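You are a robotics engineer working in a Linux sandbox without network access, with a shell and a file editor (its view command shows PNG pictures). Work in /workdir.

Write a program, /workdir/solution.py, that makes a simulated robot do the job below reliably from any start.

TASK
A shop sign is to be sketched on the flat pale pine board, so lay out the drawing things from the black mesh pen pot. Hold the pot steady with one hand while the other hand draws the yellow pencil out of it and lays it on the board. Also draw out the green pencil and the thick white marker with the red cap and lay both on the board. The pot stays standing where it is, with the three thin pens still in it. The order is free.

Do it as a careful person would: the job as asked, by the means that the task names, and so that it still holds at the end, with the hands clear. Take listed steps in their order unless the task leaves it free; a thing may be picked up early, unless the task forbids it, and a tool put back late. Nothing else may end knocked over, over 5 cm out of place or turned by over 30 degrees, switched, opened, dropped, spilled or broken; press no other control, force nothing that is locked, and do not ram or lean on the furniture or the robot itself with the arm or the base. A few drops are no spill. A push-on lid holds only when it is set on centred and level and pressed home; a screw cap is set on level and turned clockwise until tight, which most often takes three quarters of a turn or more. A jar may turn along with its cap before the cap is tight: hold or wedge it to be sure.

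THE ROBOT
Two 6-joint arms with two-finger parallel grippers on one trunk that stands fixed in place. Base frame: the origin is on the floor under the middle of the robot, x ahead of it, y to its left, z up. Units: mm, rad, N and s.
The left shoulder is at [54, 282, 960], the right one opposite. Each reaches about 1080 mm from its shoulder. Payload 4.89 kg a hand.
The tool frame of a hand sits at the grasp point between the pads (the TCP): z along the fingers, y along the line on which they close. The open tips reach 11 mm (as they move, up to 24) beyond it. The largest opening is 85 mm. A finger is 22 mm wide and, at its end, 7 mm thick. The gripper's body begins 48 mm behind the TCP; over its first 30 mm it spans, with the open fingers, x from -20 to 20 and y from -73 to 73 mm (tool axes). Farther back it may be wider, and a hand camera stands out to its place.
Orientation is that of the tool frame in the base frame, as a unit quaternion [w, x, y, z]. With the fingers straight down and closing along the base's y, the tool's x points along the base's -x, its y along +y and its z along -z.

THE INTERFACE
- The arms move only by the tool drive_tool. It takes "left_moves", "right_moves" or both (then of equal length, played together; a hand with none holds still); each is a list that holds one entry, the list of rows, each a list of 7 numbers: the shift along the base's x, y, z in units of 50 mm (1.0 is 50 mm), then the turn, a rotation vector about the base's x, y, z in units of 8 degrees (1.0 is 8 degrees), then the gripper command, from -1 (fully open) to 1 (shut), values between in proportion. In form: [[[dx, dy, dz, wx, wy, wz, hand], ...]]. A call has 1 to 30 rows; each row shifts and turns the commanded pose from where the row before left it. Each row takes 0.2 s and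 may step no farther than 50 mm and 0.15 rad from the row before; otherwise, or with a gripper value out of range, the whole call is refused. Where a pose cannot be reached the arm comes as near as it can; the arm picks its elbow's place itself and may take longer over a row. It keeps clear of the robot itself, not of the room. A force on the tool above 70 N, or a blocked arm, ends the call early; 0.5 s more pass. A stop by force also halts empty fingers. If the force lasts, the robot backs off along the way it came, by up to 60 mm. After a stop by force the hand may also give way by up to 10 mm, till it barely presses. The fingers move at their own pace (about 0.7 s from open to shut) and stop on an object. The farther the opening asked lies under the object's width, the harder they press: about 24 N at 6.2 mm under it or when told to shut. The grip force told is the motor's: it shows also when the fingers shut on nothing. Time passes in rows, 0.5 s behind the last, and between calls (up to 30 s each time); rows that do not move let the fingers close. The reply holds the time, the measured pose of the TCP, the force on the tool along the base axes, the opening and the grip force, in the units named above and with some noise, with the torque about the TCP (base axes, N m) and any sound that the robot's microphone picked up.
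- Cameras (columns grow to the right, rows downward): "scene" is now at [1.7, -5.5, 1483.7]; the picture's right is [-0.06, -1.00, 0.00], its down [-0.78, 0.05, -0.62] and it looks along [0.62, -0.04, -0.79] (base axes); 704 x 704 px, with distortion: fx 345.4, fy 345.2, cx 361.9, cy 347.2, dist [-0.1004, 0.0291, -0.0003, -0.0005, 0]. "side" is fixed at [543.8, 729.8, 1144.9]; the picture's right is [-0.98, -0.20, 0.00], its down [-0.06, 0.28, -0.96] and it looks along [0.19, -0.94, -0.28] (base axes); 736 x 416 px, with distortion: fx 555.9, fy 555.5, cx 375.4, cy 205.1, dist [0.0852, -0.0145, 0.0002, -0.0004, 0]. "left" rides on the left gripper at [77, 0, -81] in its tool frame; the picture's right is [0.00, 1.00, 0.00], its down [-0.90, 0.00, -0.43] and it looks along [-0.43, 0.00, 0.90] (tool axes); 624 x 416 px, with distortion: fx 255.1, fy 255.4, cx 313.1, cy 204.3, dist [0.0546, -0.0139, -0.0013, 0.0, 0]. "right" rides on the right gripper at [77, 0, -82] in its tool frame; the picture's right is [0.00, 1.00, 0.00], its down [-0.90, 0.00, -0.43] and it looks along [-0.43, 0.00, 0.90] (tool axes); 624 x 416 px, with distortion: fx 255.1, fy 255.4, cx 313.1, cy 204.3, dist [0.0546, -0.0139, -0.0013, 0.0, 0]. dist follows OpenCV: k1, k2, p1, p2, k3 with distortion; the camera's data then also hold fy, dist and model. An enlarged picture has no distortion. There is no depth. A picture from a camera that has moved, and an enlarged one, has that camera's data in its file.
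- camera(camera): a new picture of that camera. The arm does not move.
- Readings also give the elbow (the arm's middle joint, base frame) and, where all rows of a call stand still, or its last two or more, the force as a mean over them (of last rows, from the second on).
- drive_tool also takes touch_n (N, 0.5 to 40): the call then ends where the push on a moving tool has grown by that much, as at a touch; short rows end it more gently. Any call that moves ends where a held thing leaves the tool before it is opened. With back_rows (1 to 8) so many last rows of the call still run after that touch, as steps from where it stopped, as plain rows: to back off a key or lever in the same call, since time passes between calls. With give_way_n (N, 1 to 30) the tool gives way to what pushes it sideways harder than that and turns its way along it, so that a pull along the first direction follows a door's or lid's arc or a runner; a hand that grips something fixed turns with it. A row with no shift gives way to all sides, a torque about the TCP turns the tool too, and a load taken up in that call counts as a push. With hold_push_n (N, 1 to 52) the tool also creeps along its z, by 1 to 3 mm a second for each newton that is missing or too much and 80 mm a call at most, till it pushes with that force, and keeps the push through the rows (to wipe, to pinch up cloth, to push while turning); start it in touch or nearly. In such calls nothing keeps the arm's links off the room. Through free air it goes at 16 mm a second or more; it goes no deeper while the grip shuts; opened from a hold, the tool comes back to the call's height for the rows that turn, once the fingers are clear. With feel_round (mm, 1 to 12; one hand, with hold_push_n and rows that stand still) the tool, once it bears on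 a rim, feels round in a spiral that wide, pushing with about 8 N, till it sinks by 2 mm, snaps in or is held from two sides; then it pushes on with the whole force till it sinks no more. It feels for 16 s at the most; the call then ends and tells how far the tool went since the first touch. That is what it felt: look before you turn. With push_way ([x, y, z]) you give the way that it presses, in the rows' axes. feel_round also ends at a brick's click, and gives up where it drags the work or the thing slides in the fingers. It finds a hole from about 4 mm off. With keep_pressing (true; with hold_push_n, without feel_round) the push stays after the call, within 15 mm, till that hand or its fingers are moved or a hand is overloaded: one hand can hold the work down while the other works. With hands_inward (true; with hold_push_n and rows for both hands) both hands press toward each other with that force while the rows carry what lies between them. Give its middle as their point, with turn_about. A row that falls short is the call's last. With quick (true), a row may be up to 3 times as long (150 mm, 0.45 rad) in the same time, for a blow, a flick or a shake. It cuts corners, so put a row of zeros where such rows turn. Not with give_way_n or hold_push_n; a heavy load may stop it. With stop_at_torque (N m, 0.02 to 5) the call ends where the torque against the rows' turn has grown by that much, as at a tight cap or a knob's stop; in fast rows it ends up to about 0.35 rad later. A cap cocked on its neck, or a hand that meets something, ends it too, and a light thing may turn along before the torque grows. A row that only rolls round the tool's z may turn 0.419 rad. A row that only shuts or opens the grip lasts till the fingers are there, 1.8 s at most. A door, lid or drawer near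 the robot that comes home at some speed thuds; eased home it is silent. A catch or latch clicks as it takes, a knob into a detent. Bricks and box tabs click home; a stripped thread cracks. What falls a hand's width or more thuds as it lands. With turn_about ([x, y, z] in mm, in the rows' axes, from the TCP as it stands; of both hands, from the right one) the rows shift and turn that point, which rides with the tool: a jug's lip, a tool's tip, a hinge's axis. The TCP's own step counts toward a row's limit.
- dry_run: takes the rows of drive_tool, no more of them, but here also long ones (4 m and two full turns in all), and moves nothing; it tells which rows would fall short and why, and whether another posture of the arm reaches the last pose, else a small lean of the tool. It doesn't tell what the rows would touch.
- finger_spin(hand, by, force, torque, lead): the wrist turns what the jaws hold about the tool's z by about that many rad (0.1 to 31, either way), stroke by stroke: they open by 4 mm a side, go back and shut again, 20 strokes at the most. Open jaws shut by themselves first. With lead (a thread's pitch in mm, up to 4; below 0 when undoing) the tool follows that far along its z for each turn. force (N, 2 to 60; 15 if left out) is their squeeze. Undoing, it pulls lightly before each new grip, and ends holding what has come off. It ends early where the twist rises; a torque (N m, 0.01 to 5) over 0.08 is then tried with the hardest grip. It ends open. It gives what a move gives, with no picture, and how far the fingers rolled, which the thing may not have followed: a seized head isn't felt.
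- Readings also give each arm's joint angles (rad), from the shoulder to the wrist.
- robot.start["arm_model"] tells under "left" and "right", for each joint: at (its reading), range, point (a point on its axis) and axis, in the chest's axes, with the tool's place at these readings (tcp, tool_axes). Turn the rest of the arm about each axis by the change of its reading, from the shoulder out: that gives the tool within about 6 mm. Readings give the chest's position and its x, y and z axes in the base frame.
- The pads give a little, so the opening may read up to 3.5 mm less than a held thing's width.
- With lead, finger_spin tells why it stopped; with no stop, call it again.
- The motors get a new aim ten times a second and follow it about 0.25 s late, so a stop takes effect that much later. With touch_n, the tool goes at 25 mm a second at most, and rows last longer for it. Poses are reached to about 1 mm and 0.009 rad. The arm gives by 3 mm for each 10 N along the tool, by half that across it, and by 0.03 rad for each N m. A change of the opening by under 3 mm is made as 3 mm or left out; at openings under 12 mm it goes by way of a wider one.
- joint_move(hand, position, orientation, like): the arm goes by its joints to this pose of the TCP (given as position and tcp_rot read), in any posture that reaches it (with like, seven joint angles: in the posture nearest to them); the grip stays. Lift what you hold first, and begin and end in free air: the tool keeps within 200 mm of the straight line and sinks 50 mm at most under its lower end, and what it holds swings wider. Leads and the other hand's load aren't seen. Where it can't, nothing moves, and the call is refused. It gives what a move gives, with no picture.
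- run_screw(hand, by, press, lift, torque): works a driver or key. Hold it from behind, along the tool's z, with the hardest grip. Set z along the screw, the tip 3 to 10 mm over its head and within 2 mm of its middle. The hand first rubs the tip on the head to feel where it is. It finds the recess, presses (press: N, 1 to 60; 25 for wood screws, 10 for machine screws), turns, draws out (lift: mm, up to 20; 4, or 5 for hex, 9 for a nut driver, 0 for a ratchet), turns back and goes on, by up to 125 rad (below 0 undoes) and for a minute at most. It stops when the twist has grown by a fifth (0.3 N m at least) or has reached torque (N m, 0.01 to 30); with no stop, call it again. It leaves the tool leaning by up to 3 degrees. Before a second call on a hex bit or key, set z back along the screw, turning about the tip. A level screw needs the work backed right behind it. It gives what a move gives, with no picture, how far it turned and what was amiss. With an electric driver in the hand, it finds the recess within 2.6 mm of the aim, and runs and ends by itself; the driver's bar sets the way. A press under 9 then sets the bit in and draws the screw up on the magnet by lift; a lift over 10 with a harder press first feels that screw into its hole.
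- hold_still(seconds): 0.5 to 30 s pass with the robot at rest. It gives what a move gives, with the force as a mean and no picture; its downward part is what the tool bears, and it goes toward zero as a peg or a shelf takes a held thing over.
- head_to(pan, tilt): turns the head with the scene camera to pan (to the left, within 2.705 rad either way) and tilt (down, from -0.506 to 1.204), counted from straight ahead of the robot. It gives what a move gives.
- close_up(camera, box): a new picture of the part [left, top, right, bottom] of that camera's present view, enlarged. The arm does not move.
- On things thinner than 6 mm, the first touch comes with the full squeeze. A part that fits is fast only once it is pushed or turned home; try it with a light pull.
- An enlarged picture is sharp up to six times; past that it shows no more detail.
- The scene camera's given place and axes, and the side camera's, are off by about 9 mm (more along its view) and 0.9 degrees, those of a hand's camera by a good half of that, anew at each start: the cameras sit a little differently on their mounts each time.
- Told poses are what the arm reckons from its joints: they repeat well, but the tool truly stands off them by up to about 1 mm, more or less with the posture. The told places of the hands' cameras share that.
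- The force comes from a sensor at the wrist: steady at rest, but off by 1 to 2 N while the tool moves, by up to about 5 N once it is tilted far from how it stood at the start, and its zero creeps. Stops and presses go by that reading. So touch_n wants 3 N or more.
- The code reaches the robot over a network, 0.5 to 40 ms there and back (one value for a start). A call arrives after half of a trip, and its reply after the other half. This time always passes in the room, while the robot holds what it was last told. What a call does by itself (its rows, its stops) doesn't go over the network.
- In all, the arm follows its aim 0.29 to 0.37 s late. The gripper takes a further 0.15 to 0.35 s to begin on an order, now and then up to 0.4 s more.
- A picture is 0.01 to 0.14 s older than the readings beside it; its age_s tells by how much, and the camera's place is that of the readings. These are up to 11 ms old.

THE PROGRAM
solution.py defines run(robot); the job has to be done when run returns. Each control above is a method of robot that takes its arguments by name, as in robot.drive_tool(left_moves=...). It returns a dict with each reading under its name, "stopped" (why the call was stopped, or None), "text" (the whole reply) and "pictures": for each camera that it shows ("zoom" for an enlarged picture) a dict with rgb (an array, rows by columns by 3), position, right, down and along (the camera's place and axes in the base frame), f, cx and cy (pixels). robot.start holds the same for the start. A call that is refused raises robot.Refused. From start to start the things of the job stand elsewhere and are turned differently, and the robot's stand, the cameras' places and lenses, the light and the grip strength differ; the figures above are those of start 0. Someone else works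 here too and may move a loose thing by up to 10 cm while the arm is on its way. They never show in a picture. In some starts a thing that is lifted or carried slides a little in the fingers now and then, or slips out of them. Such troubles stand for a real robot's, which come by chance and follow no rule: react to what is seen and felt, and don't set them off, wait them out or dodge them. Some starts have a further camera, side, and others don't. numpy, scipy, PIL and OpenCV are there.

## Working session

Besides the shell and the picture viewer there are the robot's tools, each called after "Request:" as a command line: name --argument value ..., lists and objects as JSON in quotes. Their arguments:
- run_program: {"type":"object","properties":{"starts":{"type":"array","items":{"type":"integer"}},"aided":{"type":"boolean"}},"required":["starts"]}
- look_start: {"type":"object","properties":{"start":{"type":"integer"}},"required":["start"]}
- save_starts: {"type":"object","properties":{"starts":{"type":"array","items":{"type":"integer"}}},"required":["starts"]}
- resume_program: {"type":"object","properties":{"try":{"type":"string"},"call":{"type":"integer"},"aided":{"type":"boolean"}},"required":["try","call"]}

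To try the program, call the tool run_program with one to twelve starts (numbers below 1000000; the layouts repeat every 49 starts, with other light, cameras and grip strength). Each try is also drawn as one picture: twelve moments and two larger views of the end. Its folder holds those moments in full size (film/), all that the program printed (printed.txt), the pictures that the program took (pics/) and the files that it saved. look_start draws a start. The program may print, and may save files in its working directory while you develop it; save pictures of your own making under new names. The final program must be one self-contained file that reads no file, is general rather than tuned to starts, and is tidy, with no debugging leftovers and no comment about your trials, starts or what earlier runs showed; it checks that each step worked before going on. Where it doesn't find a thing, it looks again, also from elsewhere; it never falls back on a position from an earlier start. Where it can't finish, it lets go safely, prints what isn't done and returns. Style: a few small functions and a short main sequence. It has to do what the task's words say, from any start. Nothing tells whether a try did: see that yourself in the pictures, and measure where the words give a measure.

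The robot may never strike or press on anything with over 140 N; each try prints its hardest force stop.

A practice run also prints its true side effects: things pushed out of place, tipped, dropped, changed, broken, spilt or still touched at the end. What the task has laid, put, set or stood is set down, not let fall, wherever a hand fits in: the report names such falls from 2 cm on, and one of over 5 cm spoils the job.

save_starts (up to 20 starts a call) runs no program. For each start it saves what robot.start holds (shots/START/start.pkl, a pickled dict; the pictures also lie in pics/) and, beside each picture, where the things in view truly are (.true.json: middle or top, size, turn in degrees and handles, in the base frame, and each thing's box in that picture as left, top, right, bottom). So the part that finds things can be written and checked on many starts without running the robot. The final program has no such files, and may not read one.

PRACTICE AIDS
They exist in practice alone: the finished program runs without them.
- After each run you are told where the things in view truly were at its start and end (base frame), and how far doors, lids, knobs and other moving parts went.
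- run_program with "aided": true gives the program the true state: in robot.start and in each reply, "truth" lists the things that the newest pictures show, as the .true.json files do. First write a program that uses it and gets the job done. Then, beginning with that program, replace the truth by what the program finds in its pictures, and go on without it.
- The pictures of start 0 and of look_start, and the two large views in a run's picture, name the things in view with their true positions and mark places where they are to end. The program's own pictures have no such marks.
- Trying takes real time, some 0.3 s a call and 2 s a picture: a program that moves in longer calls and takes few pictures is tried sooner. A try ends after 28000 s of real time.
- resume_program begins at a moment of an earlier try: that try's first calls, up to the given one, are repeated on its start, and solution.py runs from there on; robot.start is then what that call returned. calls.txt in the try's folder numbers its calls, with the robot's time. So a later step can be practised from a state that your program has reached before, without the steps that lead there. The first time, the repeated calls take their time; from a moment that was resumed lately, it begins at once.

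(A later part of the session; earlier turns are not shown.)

```bash
cd /workdir; ls; wc -l master.py; sed -n 1,330p master.py
```

```text
a0.txt
a1.txt
build.py
cache.pkl
debug.py
master.py
old
pics
runs
shots
solution.py
src
start0
t_37.py
t_43.py
t_acc.py
t_all.py
t_bd.py
t_bd2.py
t_cache.py
t_cal.py
t_dbg.py
t_fit.py
t_geo.py
t_h2.py
t_hold.py
t_k.py
t_list.py
t_list2.py
t_log.py
t_ov.py
t_pen.py
t_plan.py
t_pres.py
t_sc.py
t_st.py
t_v.py
t_wall.py
t_why.py
truth.py
1023 master.py
"""Lay the two pencils and the marker from the pen pot on the pine board.

The program looks, plans one transfer, carries it out and looks again, until all three lie on the board.
Lengths are in mm in the base frame. A thing is a straight stick, given by its ends: foot (point or cap), then top.
"""
from collections import namedtuple
from dataclasses import dataclass, field, replace

import cv2
import numpy as np
from scipy import ndimage
from scipy.spatial import distance
from scipy.spatial.transform import Rotation

Pose = namedtuple("Pose", "p R")
Grasp = namedtuple("Grasp", "hand pose opening rise worth")
Kind = namedtuple("Kind", "length radius grips bands")

UP = np.array([0.0, 0.0, 1.0])
TABLE_Z, TABLE_DEPTH, WALL_GAP = 735.0, 350.0, 20.0
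POT_RADIUS, POT_HEIGHT, POT_FLOOR = 40.0, 98.0, 3.0
BOARD_SIZE = np.array([260.0, 200.0, 20.0])
RIM_Z, BOARD_Z = TABLE_Z + POT_HEIGHT, TABLE_Z + BOARD_SIZE[2]

# grips: depths under the top at which to grasp; bands: colour, from and to (from the foot), weight.
ERASER, CLICKER = ("pink", 165, 170, 4), ("metal", 135, 141, 3)
KINDS = {"green pencil": Kind(172, 4.0, (22, 30, 38), [("green", 25, 148, 14), ERASER]),
         "yellow pencil": Kind(172, 4.0, (22, 30, 38), [("yellow", 25, 148, 14), ERASER]),
         "marker": Kind(135, 9.0, (12, 17, 22), [("red", 8, 42, 4), ("white", 56, 120, 10), ("red", 130, 134, 8)]),
         "red pen": Kind(142, 5.0, (), [("red", 60, 128, 12), CLICKER]),
         "blue pen": Kind(142, 5.0, (), [("blue", 55, 128, 12), CLICKER]),
         "black pen": Kind(142, 5.0, (), [("black", 104, 128, 8), ("black", 50, 90, 3), CLICKER])}
WANTED = ("green pencil", "yellow pencil", "marker")

# The right arm's measures; the left arm is its mirror image.
MIRROR = {"right": np.array([1.0, 1.0, 1.0]), "left": np.array([1.0, -1.0, 1.0])}
ARM_BASE = np.array([60.0, -420.0, 960.0])
UPPER, FORE, OFFSET, WRIST, TOOL = 425.0, 392.0, 134.0, 100.0, 242.0
LIMITS = np.array([[-1.2, -1.2, 0.16, 0.3, 0.3, -2.98], [1.6, 1.9, 2.75, 4.5, 2.4, 2.98]])
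PARK, LOOKOUT = np.array([450.0, -460.0, 1050.0]), np.array([520.0, -130.0, 1180.0])
CAMERA, CAMERA_TILT = np.array([77.0, 0.0, -81.0]), 25.5
NEAR_BOX, WIDE_BOX, AHEAD_BOX = [155, 100, 471, 310], [78, 52, 546, 364], [78, 0, 546, 312]
OPEN, STANDOFF, HOLD_STANDOFF, ABOVE = 85.0, 60.0, 85.0, 150.0


class Failed(Exception):
    """A step did not work, so the room has to be looked at afresh."""


@dataclass
class Room:
    """What is known of the table. The board is (x, y, heading).

    keep_out widens the pot while it is known roughly; brush is how far the fingers may push loose things aside."""
    back: float = None
    pot: np.ndarray = None
    board: np.ndarray = None
    easel: np.ndarray = None
    keep_out: float = 0.0
    brush: float = 0.0
    things: dict = field(default_factory=dict)
    arms: dict = field(default_factory=dict)
    tried: list = field(default_factory=list)

    def without(self, name):
        return replace(self, things={other: ends for other, ends in self.things.items() if other != name})

    def in_pot(self, name):
        ends = self.things.get(name)
        return ends is not None and ends[1, 2] > RIM_Z

    def on_board(self, name):
        return name in self.things and not self.in_pot(name) and overhang(self.board, self.things[name]).max() < -3


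# Geometry and the arm

def unit(v):
    return v / np.linalg.norm(v, axis=-1, keepdims=True)


def dot(a, b):
    return np.sum(a * b, axis=-1)


def level(heading):
    return np.stack([np.cos(heading), np.sin(heading), 0 * heading], -1)


def grid(*axes):
    return np.stack(np.meshgrid(*axes, indexing="ij"), -1).reshape(-1, len(axes))


def frame(first, second):
    second = unit(second - dot(second, first)[..., None] * first)
    return np.stack(np.broadcast_arrays(first, second, np.cross(first, second)), -1)


def tool_axes(heading, pitch):
    """The tool's axes with the fingers pointing along heading and down by pitch (degrees), closing level."""
    heading, pitch = np.broadcast_arrays(np.radians(heading), np.radians(pitch))
    z = level(heading) * np.cos(pitch)[..., None] - UP * np.sin(pitch)[..., None]
    y = level(heading + np.pi / 2)
    return np.stack([np.cross(y, z), y, z], -1)


def moved(pose, shift=0.0, ahead=0.0):
    return Pose(pose.p + shift + ahead * pose.R[..., 2], pose.R)


def to_base(pose, points):
    return pose.p[..., None, :] + points @ np.swapaxes(pose.R, -1, -2)


def to_tool(pose, points):
    return (points - pose.p) @ pose.R


def parked(hand):
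    return Pose(PARK * MIRROR[hand], tool_axes(0, 90))


def line_distance(points, ends):
    way = ends[1] - ends[0]
    share = np.clip((points - ends[0]) @ way / (way @ way), 0, 1)
    return np.linalg.norm(points - ends[0] - share[..., None] * way, axis=-1)


def board_axes(heading):
    return np.stack([level(heading), level(heading + np.pi / 2)], -2)


def overhang(board, points):
    """How far points lie beyond the board's ends and sides; negative inside."""
    return np.abs((points[..., :2] - board[:2]) @ board_axes(board[2])[:, :2].T) - BOARD_SIZE[:2] / 2


def joints_for(hand, pose, slack=0.0):
    """Joint angles for tool poses, elbow up; NaN where out of reach."""
    m = MIRROR[hand]
    x, z = pose.R[..., 0] * m, pose.R[..., 2] * m
    c = pose.p * m - TOOL * z - ARM_BASE
    with np.errstate(invalid="ignore"):
        q1 = np.arctan2(c[..., 1], c[..., 0]) - np.arcsin(OFFSET / np.hypot(c[..., 0], c[..., 1]))
        e, n = level(q1), level(q1 + np.pi / 2)
        tip = np.arctan2(dot(z, e), -z[..., 2])
        r, h = dot(c, e) - WRIST * np.cos(tip), c[..., 2] - WRIST * np.sin(tip)
        bend = (r * r + h * h - UPPER ** 2 - FORE ** 2) / (2 * UPPER * FORE)
        q3 = np.arccos(np.minimum(bend, 1))
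        q2 = np.arctan2(r, h) - np.arctan2(FORE * np.sin(q3), UPPER + FORE * np.cos(q3))
        x0 = -np.cos(tip)[..., None] * e - np.sin(tip)[..., None] * UP
        q6 = np.arctan2(dot(x, np.cross(z, x0)), dot(x, x0))
        q = np.stack([q1, q2, q3, q2 + q3 + tip, np.arccos(dot(z, n)), q6], -1)
    return np.where(np.all((q > LIMITS[0] - slack) & (q < LIMITS[1] + slack), -1, keepdims=True), q, np.nan)


def pose_at(hand, q):
    """The tool's pose at these joint angles, and the chain of points from the elbow to the gripper."""
    q1, q2, q3, q4, q5, q6 = np.moveaxis(q[..., None], -2, 0)
    e, n, m = level(q1[..., 0]), level(q1[..., 0] + np.pi / 2), MIRROR[hand]
    ray = lambda angle: np.sin(angle) * e + np.cos(angle) * UP
    across = ray(q2 + q3 - q4 + np.pi / 2)
    z = np.cos(q5) * n + np.sin(q5) * ray(q2 + q3 - q4 + np.pi)
    x = -np.cos(q6) * across - np.sin(q6) * np.cross(z, across)
    elbow = ARM_BASE + UPPER * ray(q2)
    wrist = elbow + FORE * ray(q2 + q3)
    centre = wrist + OFFSET * n + WRIST * across
    chain = np.stack([elbow + 138 * n, elbow, wrist, wrist + OFFSET * n, centre, centre + 110 * z], -2)
    return Pose((centre + TOOL * z) * m, np.stack([x * m, np.cross(z * m, x * m), z * m], -1)), chain * m


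def joint_path(hand, start, goal, count):
    return pose_at(hand, np.linspace(joints_for(hand, start, slack=0.3), joints_for(hand, goal), count))[0]


def tip_reach(opening):
    """How far the fingertips reach beyond the TCP."""
    return np.sqrt(57.0 ** 2 - (opening / 2 - 5.7) ** 2) - 32.7


def pad_depth(R, opening):
    """How far the lowest corner of the pads lies under the TCP."""
    corners = grid([-8.0, 8.0], [-opening / 2 - 6.5, opening / 2 + 6.5], [tip_reach(opening) - 3])
    return (-R[..., 2, :] @ corners.T).max(-1) + 3


def gripper_balls(opening):
    """The gripper and its camera as balls (x, y, z, radius) in the tool frame."""
    side, tip = opening / 2, tip_reach(opening)
    link = np.linspace([side + 22, tip - 47], [54 + side / 5, -64 - side / 2], 4)
    knuckle = np.linspace([side + 7, tip - 45], [12, -72], 3)
    half = [(x, side + 3.5, tip - z, 3.5) for x in (-7.5, 0, 7.5) for z in (3.5, 10, 17, 25, 33)]
    half += [(0, side + 6, tip - z, 7) for z in (12, 22, 32)]
    half += [(x, y, z, 9) for x in (-7, 7) for y, z in link] + [(x, y, z, 8) for x in (-10, 10) for y, z in knuckle]
    half += [(0, 10, -63, 15), (0, 22, -82, 21), (-47, 6, -92, 13), (-19, 12, -115, 17), (19, 12, -115, 17)]
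    body = [(0, 0, -135, 41), (0, 0, -170, 41), (-45, 0, -110, 19), (82, 0, -100, 21), (55, 0, -117, 11)]
    return np.vstack([half, np.multiply(half, [1, -1, 1, 1]), body])


def arm_balls(hand, pose, opening, held=None, slack=0.0):
    """Centres and radii of balls that cover forearm, wrist, gripper and what it holds."""
    chain = pose_at(hand, joints_for(hand, pose, slack))[1]
    spots = [(0, 0, 64), *[(1, t, 64) for t in np.linspace(0, 0.8, 5)], (2, 0, 74), (2, 0.6, 48), (2, 1.1, 48),
             (3, 0.5, 48), (3, 1.1, 48), (4, -0.15, 48), (4, 0.3, 43)]
    arm = np.stack([chain[..., i, :] * (1 - t) + chain[..., i + 1, :] * t for i, t, _ in spots], -2)
    tool = gripper_balls(opening)
    if held is not None:
        tool = np.vstack([tool, np.c_[np.linspace(*held, 12), np.full(12, 9.0)]])
    return np.concatenate([arm, to_base(pose, tool[:, :3])], -2), np.r_[[r for _, _, r in spots], tool[:, 3]]


# Finding things in pictures: models are laid over the picture and shifted until they fit best

def project(view, points):
    d = points - view["position"]
    depth = np.maximum(d @ view["along"], 1.0)
    x, y = d @ view["right"] / depth, d @ view["down"] / depth
    k1, k2 = view.get("dist", (0, 0))[:2]
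    r2 = np.minimum(x * x + y * y, 3.0)
    scale = view["f"] * (1 + k1 * r2 + k2 * r2 * r2)
    return view["cx"] + x * scale, view["cy"] + y * scale


def sample(view, image, points, beyond=0.0):
    return ndimage.map_coordinates(image, project(view, points)[::-1], order=1, cval=beyond)


def pixels(view, size, near):
    return size * view["f"] / np.linalg.norm(near - view["position"])


def blur(view, image, size, near):
    return cv2.GaussianBlur(image.astype(np.float32), (0, 0), max(pixels(view, size, near), 0.5))


def light(view):
    return np.log(view["rgb"].max(-1) + 25.0)


def contrast(view, image, edge, step):
    """How much the image rises across edge points in the direction of step, from -1 to 1."""
    rise = sample(view, image, edge + step, np.nan) - sample(view, image, edge - step, np.nan)
    return np.nan_to_num(np.tanh(1.5 * rise))


def refine(score, start, spread, rounds=10, count=150):
    """Climb from start to the nearby best of score; returns the place and its score."""
    random, best = np.random.default_rng(0), np.array(start, float)
    for step in range(rounds):
        tries = best + random.normal(size=(count, len(best))) * spread * 0.75 ** step
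        best = tries[np.argsort(score(tries))[-count // 15:]].mean(0)
    return best, score(best[None])[0]


def mount_error(views):
    """Shift and roll of a hand's camera on its mount, from where the open fingertips appear."""
    outline = np.array([((x, 42.5, 11), (0, -0.6, 0.8)) for x in np.linspace(-6, 6, 7)]
                       + [((-11, 42.5, z), (-0.5, -0.85, 0)) for z in np.linspace(-8, 6, 7)]
                       + [((10, y, 10), (0.8, 0, 0.6)) for y in np.linspace(43.2, 47, 5)])
    edge, out = np.concatenate([outline, outline * [1, -1, 1]]).transpose(1, 0, 2)
    images = [blur(view, light(view), 0.4, view["tool"].p) for view in views]

    def score(errors, gap=0.6):
        seen = edge - errors[:, None, :3] - np.cross(errors[:, None, 3:] * [-0.55, 0, 0.83], edge - [0, 0, 11])
        return np.mean([contrast(view, image, to_base(view["tool"], seen), gap * out @ view["tool"].R.T)
                        for view, image in zip(views, images)], axis=(0, 2))
    tries = grid(*[np.arange(-14, 14.1, 1.4)] * 3, [0.0])
    return refine(score, tries[np.argmax(score(tries, 1.2))], np.array([1.2, 0.7, 1.2, 0.008]))[0]


def corrected(view, error):
    p, R = view["tool"]
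    turn, pivot = Rotation.from_rotvec(R @ (error[3] * np.array([-0.55, 0, 0.83]))), p + 11 * R[:, 2]
    axes = {key: turn.apply(view[key]) for key in ("right", "down", "along")}
    return dict(view, position=pivot + turn.apply(view["position"] - pivot) + R @ error[:3], **axes)


def find_back_edge(views, near):
    """The x beyond near at which the table's top gives way to the dark wall."""
    tries = np.arange(near[0], 1300.0)
    edge = grid(tries, near[1] + np.arange(-300, 301, 15.0), [TABLE_Z]).reshape(len(tries), -1, 3)
    fall = sum(contrast(view, blur(view, np.log(view["rgb"][..., 1] + 25.0), 1.5, near), edge, [-6, 0, 0]).mean(-1)
               for view in views)
    return tries[np.argmax(ndimage.gaussian_filter1d(fall, 3))]


def pot_score(view, near, gap):
    """A function that tells how well pots at given places fit the dark foot and rim in a view from above."""
    image = blur(view, light(view), gap / 2, near)
    foot, rim = np.radians(np.arange(-90, 91, 10)), np.radians(np.arange(70, 291, 12.2))
    heights = np.r_[1.0 + 3 * np.sin(foot) ** 4, POT_HEIGHT - 2.5 * np.sin(rim) ** 2]

    def score(places):
        ray = unit(view["position"] - places - 45 * UP)[:, None]
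        out = level(np.arctan2(ray[..., 1], ray[..., 0]) + np.r_[foot, rim])
        edge = places[:, None] + POT_RADIUS * out + heights[:, None] * UP
        return contrast(view, image, edge, gap * unit(np.cross(np.cross(UP, out), ray))).mean(-1)
    return score


def spot_pot(view, middle):
    tries = middle + grid(np.arange(-175, 176, 4.0), np.arange(-500, 501, 4.0), [0.0])
    scores = pot_score(view, middle, 4)(tries)
    return tries[np.argmax(scores)], scores.max()


def find_pot(views, near):
    """The pot's place, its worst fit in any view, and the views shifted so that they agree on it."""
    tries = near + grid(*[np.arange(-50, 51, 2.5)] * 2, [0.0])
    pot = tries[np.argmax(sum(pot_score(view, near, 2.5)(tries) for view in views))]
    planes = np.array([[view["right"], view["down"]] for view in views])
    shifts, fits = zip(*[refine(lambda shift, score=pot_score(view, pot, 1.0): score(pot + shift @ plane), (0, 0), 2.5)
                         for view, plane in zip(views, planes)])
    trust = np.array([1.0, 0.3])
    mean = np.linalg.lstsq(np.vstack(planes * trust[:, None])[:, :2], np.hstack(shifts * trust), rcond=None)[0]
    views = [dict(view, position=view["position"] + (plane[:, :2] @ mean - shift) @ plane)
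             for view, plane, shift in zip(views, planes, shifts)]
    return pot + np.r_[mean, 0], min(fits), views


def pot_again(view, pot, side):
    """The pot's place shifted along side to where a near view shows its flanks, and the fit."""
    image, ray = blur(view, light(view), 0.5, pot), view["position"] - pot
    turn, height = grid([-1, 1], np.linspace(3, POT_HEIGHT - 2, 24)).T
    out = level(np.arctan2(ray[1], ray[0]) + turn * np.arccos(POT_RADIUS / np.hypot(*ray[:2])))
    tries = pot + np.arange(-7, 7.1, 0.25)[:, None] * unit(side * [1, 1, 0])
    fits = contrast(view, image, tries[:, None] + (POT_RADIUS - 1.5) * out + height[:, None] * UP, 2.2 * out)
    fits = np.sort(fits.reshape(len(tries), 2, -1).mean(-1)) @ [0.75, 0.25]
    return tries[np.argmax(fits)], fits.max()
```

```bash
cd /workdir; sed -n 330,680p master.py
```

```text
def board_edges(view, near, gap):
    """A function that tells, for boards at given places, how well the view shows each of their four pale sides."""
    near = np.r_[near[:2], BOARD_Z]
    pale = ndimage.grey_opening(cv2.blur(np.log(view["rgb"] + 20.0) @ [-2, 2, 2], (3, 3)), 2 * round(pixels(view, 12, near)) + 1)
    image = blur(view, pale, gap / 2, near)
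    outs = np.repeat([[1, 0], [-1, 0], [0, 1], [0, -1]], 8, axis=0)
    edges = (outs + np.tile(np.linspace(-0.85, 0.85, 8), 4)[:, None] * outs[:, ::-1]) * BOARD_SIZE[:2] / 2

    def fits(places):
        axes = board_axes(places[:, 2])
        out, top = outs @ axes, np.insert(places[:, None, :2], 2, BOARD_Z, axis=2) + edges @ axes
        facing = dot(view["position"] - top, out)[..., None] > 0
        return contrast(view, image, top - facing * BOARD_SIZE[2] * UP, -gap * out).reshape(-1, 4, 8).mean(-1)
    return fits


def find_board(view, near, span):
    def score(gap):
        fits = board_edges(view, near, gap)
        return lambda places: np.sort(fits(places)) @ [0.625, 0.125, 0.125, 0.125]
    tries = grid(*[np.arange(c - s, c + s, 14.0) for c, s in zip(near, span)], np.radians(np.arange(0, 180, 10)))
    fine = score(6)
    return max((refine(fine, start, np.array([7, 7, 0.06])) for start in tries[np.argsort(-score(14)(tries))[:8]]),
               key=lambda found: found[1])


def board_in_place(view, board):
    """How well an end and a side of the board, seen past the shut fingers, fit its known place."""
    fits = board_edges(dict(view, rgb=view["rgb"][:270]), board, 6)
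    return fits(board + grid(*[np.arange(-9, 9.1, 3)] * 2, [-0.04, 0, 0.04])).reshape(-1, 2, 2).max(-1).min(-1).max()


def colour_map(view, colour):
    """How much of the colour each pixel has, from 0 to 1."""
    r, g, b = np.moveaxis(cv2.GaussianBlur(view["rgb"].astype(np.float32), (0, 0), 0.7), -1, 0)
    most, least = np.max([r, g, b], 0), np.min([r, g, b], 0)
    tests = {"green": [((g - np.maximum(r, b)) / (g + 20), 0.0, 0.2)],
             "blue": [((b - np.maximum(r, g)) / (b + 20), 0.08, 0.3)],
             "yellow": [((np.minimum(r, g) - b) / (most + 20), 0.3, 0.55)],
             "red": [((r - g - b) / (r + 120), 0.1, 0.45)],
             "pink": [(g / (r + 1), 0.42, 0.52), (g / (r + 1), 0.85, 0.75), (b / (g + 1), 0.68, 0.8), (r, 60, 110)],
             "white": [(least / (most + 1), 0.55, 0.8), (least, 45, 80)],
             "black": [(most, 70, 35)],
             "metal": [(g, 50, 130)]}
    return np.prod([np.clip((value - none) / (full - none), 0, 1) for value, none, full in tests[colour]], 0)


def ridge_map(view, colour, radius, near):
    """Where the view has a stripe of the colour about as wide as a stick of this radius."""
    shown, radius = colour_map(view, colour), 1.8 if colour == "metal" else radius
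    inner, outer = [cv2.blur(shown, (2 * round(pixels(view, k * radius, near)) + 1,) * 2) for k in (1.05, 3)]
    return blur(view, np.maximum(inner - outer, 0) / 0.65, 0.7, near)


def band_points(ends, band):
    return ends[..., :1, :] + np.linspace(*band[1:])[:, None] * unit(ends[..., 1:, :] - ends[..., :1, :])


def stick_score(views, radius, bands, near):
    """A function that tells how well sticks with given ends lie on the stripes of their colours."""
    maps = [(view, ridge_map(view, band[0], radius, near), band) for view in views for band in bands]
    return lambda ends: np.concatenate([sample(view, ridge, band_points(ends, band)) for view, ridge, band in maps], -1).mean(-1)


def find_standing(views, kind, pot):
    """The ends of a thing that stands in the pot, and how plainly its body shows there."""
    score = stick_score(views, kind.radius, kind.bands, pot + POT_HEIGHT * UP)
    line = lambda xy: pot + np.insert(xy.reshape(-1, 2, 2), 2, [POT_FLOOR, POT_HEIGHT], axis=2)
    beyond = lambda xy: np.maximum(np.linalg.norm(xy.reshape(-1, 2, 2), axis=-1) + kind.radius - 37, 0).sum(-1)
    fit = lambda xy: score(line(xy)) - 0.02 * beyond(xy)
    disc = lambda step: [xy for xy in grid(*[np.arange(-36, 37, step)] * 2) if np.hypot(*xy) < 38 - kind.radius]
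    tries = np.array([[*a, *b] for a in disc(9.0) for b in disc(3.0)])
    foot, at_rim = line(refine(fit, tries[np.argmax(fit(tries))], np.array([4, 4, 1.5, 1.5]))[0])[0]
    ends = np.array([foot, foot + kind.length * unit(at_rim - foot)])
    return ends, stick_score(views, kind.radius, [max(kind.bands, key=lambda band: band[3])], at_rim)(ends)


def resting(board, kind, places):
    """The ends of things that lie on the board or the table with their middles and headings at places."""
    line = places[:, None] + np.c_[[-0.5, 0, 0.5]] * kind.length * level(places[:, 2])[:, None]
    on = overhang(board, line).max(-1) < 0
    line[..., 2] = np.where(on | on[:, 1:2], BOARD_Z, TABLE_Z) + kind.radius
    return line[:, ::2]


def find_lying(view, kind, room, near, span):
    """The ends of a thing that lies on the table within span of near, and how well they fit the view."""
    near, (colour, first, last, _) = np.r_[near[:2], BOARD_Z], kind.bands[0]
    maps = [ridge_map(view, colour, kind.radius, near)]
    maps += [1 / 3 + 2 / 3 * blur(view, colour_map(view, band[0]), 1.5, near) for band in kind.bands[1:]]

    def fit(places):
        ends = resting(room.board, kind, places)
        return np.prod([sample(view, shown, band_points(ends, band)).mean(-1) for band, shown in zip(kind.bands, maps)], 0)
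    spots = grid(np.arange(room.back - TABLE_DEPTH - 30, room.back + 10, 2.0), near[1] + np.arange(-span, span, 2.0), [0.0])
    shown = sample(view, maps[0], resting(room.board, kind, spots).mean(1)) * (np.abs(spots[:, 0] - near[0]) < span)
    spots, headings = spots[np.argsort(-shown)[:2400:2]], np.radians(np.arange(0, 360, 4))
    tries = (spots[:, None] + (kind.length - first - last) / 2 * level(headings) + headings[:, None] * UP).reshape(-1, 3)
    best, value = refine(fit, tries[np.argmax(fit(tries))], np.array([4, 4, 0.04]))
    return resting(room.board, kind, best[None])[0], value


def find_again(view, kind, ends, side, hidden):
    """The thing's ends shifted along side to where a near view shows it beyond its hidden length, and the fit."""
    bands = [(colour, max(first, hidden), last, weight) for colour, first, last, weight in kind.bands if last > hidden]
    score = stick_score([view], kind.radius, bands, ends[1])
    fit = lambda shifts: score(ends + shifts[..., None] * side)
    tries = grid(*[np.arange(-9, 9.1, 1.0)] * 2)
    best, value = refine(fit, tries[np.argmax(fit(tries))], np.ones(2), rounds=5)
    return ends + best[:, None] * side, value


# Planning

def outside(*gaps):
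    """Distance from a block, given how far a point lies beyond each of its faces."""
    gaps = np.stack(np.broadcast_arrays(*gaps))
    return np.linalg.norm(np.maximum(gaps, 0), axis=0) + np.minimum(gaps.max(0), 0)


def clearance(room, hand, pose, opening, held=None, slack=0.0):
    """For each pose, the least gap to table, wall, trunk, board, easel, pot, things and other arm; -1000 out of reach."""
    centres, radii = arm_balls(hand, pose, opening, held, slack)
    x, y, z = np.moveaxis(centres, -1, 0)
    from_easel = np.hypot(x - room.easel[0], np.maximum(y - room.easel[1], 0))
    gaps = [outside(room.back - TABLE_DEPTH - x, z - TABLE_Z),
            room.back + WALL_GAP - x - np.clip(z - 1080, 0, 70),
            outside(x - 240, z - 960),
            outside(*np.moveaxis(overhang(room.board, centres), -1, 0), z - BOARD_Z),
            outside(from_easel - 200 + 0.35 * (z - TABLE_Z), z - 1150)]
    if room.pot is not None:
        gaps.append(outside(np.hypot(x - room.pot[0], y - room.pot[1]) - POT_RADIUS, z - RIM_Z) - room.keep_out)
    for name, (foot, top) in room.things.items():
        gaps.append(line_distance(centres, [foot, top - 3 * unit(top - foot)]) - KINDS[name].radius + room.brush)
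    for other in room.arms.keys() - {hand}:
        others, sizes = room.arms[other]
        gaps.append((distance.cdist(np.nan_to_num(centres).reshape(-1, 3), others) - sizes - 6).min(-1).reshape(x.shape))
    return np.nan_to_num((np.min(gaps, 0) - radii).min(-1), nan=-1000)


def route(room, hand, start, goal, opening, held=None):
    """The stops of a roomy way from start to goal that keeps what is held over the table, or None if all touch something."""
    vias = [[[], [moved(pose, max(1030 - pose.p[2], 50) * UP)], [moved(pose, [-120, 0, 70])]] for pose in (start, goal)]
    ways = [[start, *vias[0][i], *middle, *vias[1][j], goal] for middle in ([], [parked(hand)])
            for i, j in sorted(grid(range(3), range(3)), key=lambda pair: sum(pair ** 2))]
    at_ends = min(clearance(room, hand, pose, opening, held, slack=0.3) for pose in (start, goal))
    gaps = []
    for way in ways:
        paths = [joint_path(hand, a, b, 24) for a, b in zip(way, way[1:])]
        gaps.append(min(clearance(room, hand, path, opening, held, slack=0.3).min() for path in paths))
        if held is not None:
            over_table = min(to_base(path, held).mean(1)[:, 0].min() for path in paths) - room.back + TABLE_DEPTH
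            gaps[-1] = min(gaps[-1], 12 + max(over_table, 0) / 6)
        if gaps[-1] > min(at_ends - 1, 25):
            break
    return ways[np.argmax(gaps)][1:] if max(gaps) > max(min(at_ends - 3, 2), -500) else None


def view_pose(room, hand, target, heading, elevation, away, opening, held):
    """The free pose nearest to the wanted one from which the hand's camera faces the target, or None."""
    turn, lower, farther = grid(np.arange(-60, 61, 5.0), [0, 8, 16, 24], [0, 40, 80]).T
    R = tool_axes(heading + turn, elevation - lower + CAMERA_TILT)
    p = target - (away + farther)[:, None] * tool_axes(heading + turn, elevation - lower)[..., 2] - R @ CAMERA
    cost = np.abs(turn) + lower + farther / 8 + 1000 * (clearance(room, hand, Pose(p, R), opening, held) < 22)
    return Pose(p[np.argmin(cost)], R[np.argmin(cost)]) if cost.min() < 1000 else None


def standing_grasps(room, name):
    """Slanting grasps near the top of a thing in the pot: poses, opening, the rise that frees it, and their worth."""
    (foot, top), kind = room.things[name], KINDS[name]
    heading, pitch, depth = grid(np.arange(-110, 111, 5.0), np.arange(14, 63, 4.0), kind.grips).T
    axis, z = unit(top - foot), tool_axes(heading, pitch)[..., 2]
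    y = unit(np.cross(axis, z))
    pose = Pose(top - depth[:, None] * axis - 15 * z, np.stack([np.cross(y, z), y, z], -1))
    rise = max([RIM_Z] + [ends[1, 2] for ends in room.without(name).things.values()]) + 22 - foot[2]
    return pose, 2 * kind.radius + 13, rise, 0.08 * depth - 0.04 * np.abs(np.degrees(np.arcsin(-z @ axis)) - 35)


def lying_grasps(room, name):
    """The same for grasps from above on a thing that lies on the table or the board."""
    (foot, top), kind = room.things[name], KINDS[name]
    way, share, lean, roll = grid([-1, 1], np.linspace(0.15, 0.85, 7), np.arange(-36, 37, 12.0), [-24, -12, 0, 12, 24]).T
    axis, at = unit(top - foot), foot + share[:, None] * (top - foot)
    R = tool_axes(np.degrees(np.arctan2(way * axis[1], way * axis[0])), 90 + lean)
    R = Rotation.from_rotvec(np.radians(roll)[:, None] * axis).as_matrix() @ R
    floor = np.where(overhang(room.board, at).max(-1) < 12, BOARD_Z, TABLE_Z)
    height = np.maximum(floor + 0.5, at[:, 2] - 10) + pad_depth(R, 2 * kind.radius + 4)
    pose = Pose(at + R[..., 2] * ((height - at[:, 2]) / R[:, 2, 2])[:, None], R)
    return pose, 2 * kind.radius + 16, 80.0, -0.05 * np.abs(lean) - 0.2 * np.abs(roll) - 8 * np.abs(share - 0.5)


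def grasps(room, hand, name):
    """Grasps on the thing that are in reach and touch nothing else, the best first."""
    pose, opening, rise, worth = (standing_grasps if room.in_pot(name) else lying_grasps)(room, name)
    last = pose if room.in_pot(name) else moved(pose, 6 * UP)
    stages = [(moved(last, ahead=-back), opening) for back in (0, 10, 20, 32, 45, STANDOFF)]
    stages += [(last, 2 * KINDS[name].radius), (moved(pose, rise * UP), opening)]
    bend = joints_for(hand, pose)[:, 2]
    gap = np.where(np.isnan(bend), -1000, 12.0)
    for (p, R), width in stages:
        free = gap > -2
        gap[free] = np.minimum(gap[free], clearance(room.without(name), hand, Pose(p[free], R[free]), width))
    worth = worth + np.minimum(gap, 5) + 0.3 * gap + 4 * np.minimum(bend, 0.6)
    worth -= 6 * sum(np.exp(-8 * np.sum((pose.R - R) ** 2, (1, 2))) for R in room.tried)
    return [Grasp(hand, Pose(pose.p[i], pose.R[i]), opening, rise, worth[i]) for i in np.argsort(-worth) if gap[i] > -2]


def lay_poses(room, hand, name, held):
    """Poses that lay the held thing along the board, foot first and clear of what lies there, the best first."""
    radius, top, rest = KINDS[name].radius, unit(held[1] - held[0]), room.without(name)
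    way, skew, across, roll = grid([0, 180], [0, -8, 8, -16, 16], np.arange(-56, 57, 14.0), [0, -12, 12, -24, 24]).T
    flat = level(room.board[2] + np.radians(way + skew))
    sideways = np.cross(UP, flat) * np.cos(np.radians(roll))[:, None] + UP * np.sin(np.radians(roll))[:, None]
    R = frame(unit(flat + 0.055 * UP), sideways) @ frame(top, np.array([0, -np.sign(top[0]), 0])).T
    p = np.r_[room.board[:2], 0] + across[:, None] * board_axes(room.board[2])[1] - R @ held.mean(0)
    p[:, 2] = BOARD_Z + np.maximum(pad_depth(R, 2 * radius + 12) + 1.5, radius - (R[:, 2] @ held.T).min(-1))
    ends = to_base(Pose(p, R), held)
    spacing = np.min([np.full(len(p), 45.0)] + [line_distance(np.linspace(ends[:, 0], ends[:, 1], 9), other).min(0)
                                                for other in rest.things.values()], 0)
    gap = np.min([clearance(rest, hand, Pose(p + up * UP, R), 2 * radius + 12) for up in (10, 70, ABOVE)], 0)
    fit = (gap > 8) & (spacing > 24) & (overhang(room.board, ends).max((-1, -2)) < -20)
    slot = 0 if name == "marker" else 56
    cost = np.abs(np.abs(across) - slot) / 4 + (np.abs(skew) + np.abs(roll) - spacing) / 2 - np.minimum(gap, 11)
    return [Pose(p[i], R[i]) for i in np.argsort(cost) if fit[i]]


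def plan_lay(room, hand, name, start, held):
    """The best lay pose to which there is a way from start, or None."""
    for pose in lay_poses(room, hand, name, held)[:24:3]:
        if route(room.without(name), hand, start, moved(pose, ABOVE * UP), 2 * KINDS[name].radius, held):
            return pose


def plan_grasp(room, hands, name):
    """The best grasp by one of these hands with which the thing can also be laid, or None."""
    for grasp in sorted((g for hand in hands for g in grasps(room, hand, name)[:60:2]), key=lambda g: -g.worth):
        start, top = moved(grasp.pose, ahead=-STANDOFF), moved(grasp.pose, grasp.rise * UP)
        if (plan_lay(room, grasp.hand, name, top, to_tool(grasp.pose, room.things[name]))
                and route(room, grasp.hand, parked(grasp.hand), start, grasp.opening)):
            return grasp


def plan_hold(room, name):
    """The left hand's grip round the pot and the best grasp that it leaves the right hand, or None for both."""
    options = []
    for heading, pitch in grid(np.arange(-90, 21, 10.0), [15, 20, 26]):
        hold = Pose(room.pot + (110 - 1.77 * pitch) * UP - 5 * level(np.radians(heading)), tool_axes(heading, pitch))
        way_in = [moved(hold, ahead=-back) for back in np.linspace(0, HOLD_STANDOFF, 5)]
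        gap = min(clearance(replace(room, pot=None), "left", pose, OPEN) for pose in way_in)
        busy = replace(room, arms={"left": arm_balls("left", hold, 2 * POT_RADIUS)})
        for grasp in grasps(busy, "right", name)[:1] if gap > 2 else []:
            options.append((grasp.worth + min(gap, 7) - abs(heading + 50) / 30 - abs(pitch - 20) / 10, way_in, busy))
    for _, way_in, busy in sorted(options, key=lambda option: -option[0])[:12]:
        if route(room, "left", parked("left"), way_in[-1], OPEN) and (grasp := plan_grasp(busy, ["right"], name)):
            return way_in[0], grasp
    return None, None


def carried(pose, ends, new_ends):
    """The pose that brings a thing gripped at ends to new_ends with the least turn."""
    turn = Rotation.align_vectors(new_ends[1] - new_ends[0], ends[1] - ends[0])[0].as_matrix()
    return Pose(new_ends[0] + turn @ (pose.p - ends[0]), turn @ pose.R)


def plan_lean(room, name):
    """A grasp by the left hand and the places through which it leans the thing, inside the pot, toward the right arm."""
    ends, kind, rest, options = room.things[name], KINDS[name], room.without(name), []
    toward = np.arctan2(*(ARM_BASE - room.pot)[1::-1])
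    upright = room.pot + np.outer([0, kind.length], UP) + POT_FLOOR * UP
    for turn, foot_out in grid(np.radians(np.arange(-60, 61, 7.5)), [20, 10, 0, -10]):
        out = level(toward + turn)
        foot = upright[0] + foot_out * out
        leaning = foot + np.outer([0, kind.length], unit(room.pot + (36 - kind.radius) * out + POT_HEIGHT * UP - foot))
        spacing = min([16.0] + [line_distance(np.linspace(*leaning, 30), other).min() for other in rest.things.values()])
        for grasp in grasps(replace(room, things={**room.things, name: leaning}), "right", name)[:1]:
            options.append((grasp.worth + spacing + foot_out / 20, leaning))
    found = grasps(room, "left", name)[:200]
    for _, leaning in sorted(options, key=lambda option: -option[0])[:10]:
        places = [ends + 4 * UP, upright + 4 * UP, leaning + 4 * UP, leaning]
        for grasp in found:
            poses = [carried(grasp.pose, ends, place) for place in places]
            poses += [moved(poses[-1], ahead=-back) for back in (20, 40, STANDOFF)]
            if min(clearance(rest, "left", pose, grasp.opening) for pose in poses) > 4:
                return grasp, places
    return None, None


# Moving

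class Job:
    """The robot with its last readings, and all that has been learnt and done so far."""

    def __init__(self, robot):
        self.robot, self.state, self.room = robot, robot.start, Room()
        self.opening, self.held = dict.fromkeys(MIRROR, OPEN), dict.fromkeys(MIRROR)
        self.finger_views, self.mount = {hand: [] for hand in MIRROR}, {}
        self.laid, self.failures = set(), 0

    def pose(self, hand):
        turn = Rotation.from_quat(np.roll(self.state[hand + "_tcp_rot"], -1))
        return Pose(np.array(self.state[hand + "_position"]), turn.as_matrix())

    def gap(self, hand):
        return self.state[hand + "_finger_gap"]

    def to_do(self):
        return [name for name in WANTED if not (name in self.laid and self.room.on_board(name))]

    def doubts(self, fit, least):
        """Whether a check's fit is too poor; the bar sinks when a fresh look has only led back to it."""
        return fit < least - 0.15 * self.failures


def drive(job, hand, steps, **guards):
    """Play the steps with one hand; returns why it was stopped, if it was."""
    rows = np.c_[np.vstack([steps, np.zeros(6)]), np.full(len(steps) + 1, 1 - 2 * job.opening[hand] / OPEN)]
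    for first in range(0, len(rows), 30):
        job.state = job.robot.drive_tool(**{hand + "_moves": [rows[first:first + 30].tolist()]}, **guards)
        if job.state["stopped"]:
            note(job, "STOP", hand, job.state["stopped"][:90])  #D
            break
    job.room.arms[hand] = arm_balls(hand, job.pose(hand), job.opening[hand], slack=1.0)
    if job.held[hand] is not None and (job.gap(hand) < 3 or "left the tool" in (job.state["stopped"] or "")):
        job.held[hand] = None
        raise Failed(f"the thing slipped out of the {hand} hand")
    return job.state["stopped"]


def steps_along(path):
    turns = Rotation.from_matrix(path.R[1:] @ np.swapaxes(path.R[:-1], 1, 2)).as_rotvec()
    return np.c_[np.diff(path.p, axis=0) / 50, turns / np.radians(8)]


def expect_at(job, hand, goal):
    if np.linalg.norm(job.pose(hand).p - goal.p) > 5:
        note(job, "short", job.pose(hand).p - goal.p, job.state["text"][:200])  #D
        raise Failed(f"the {hand} hand did not get where it was sent")


def swing(job, hand, goal):
    """Move the hand by evenly turning joints."""
    start = job.pose(hand)
    count = 40 * np.linalg.norm(steps_along(joint_path(hand, start, goal, 41)).reshape(-1, 3), axis=1).max() / 0.85
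    drive(job, hand, steps_along(joint_path(hand, start, goal, int(count) + 2)))
    expect_at(job, hand, goal)


def glide(job, hand, goal, pace=20.0, **guards):
    """Move the hand in a straight line, by at most pace mm a row."""
```

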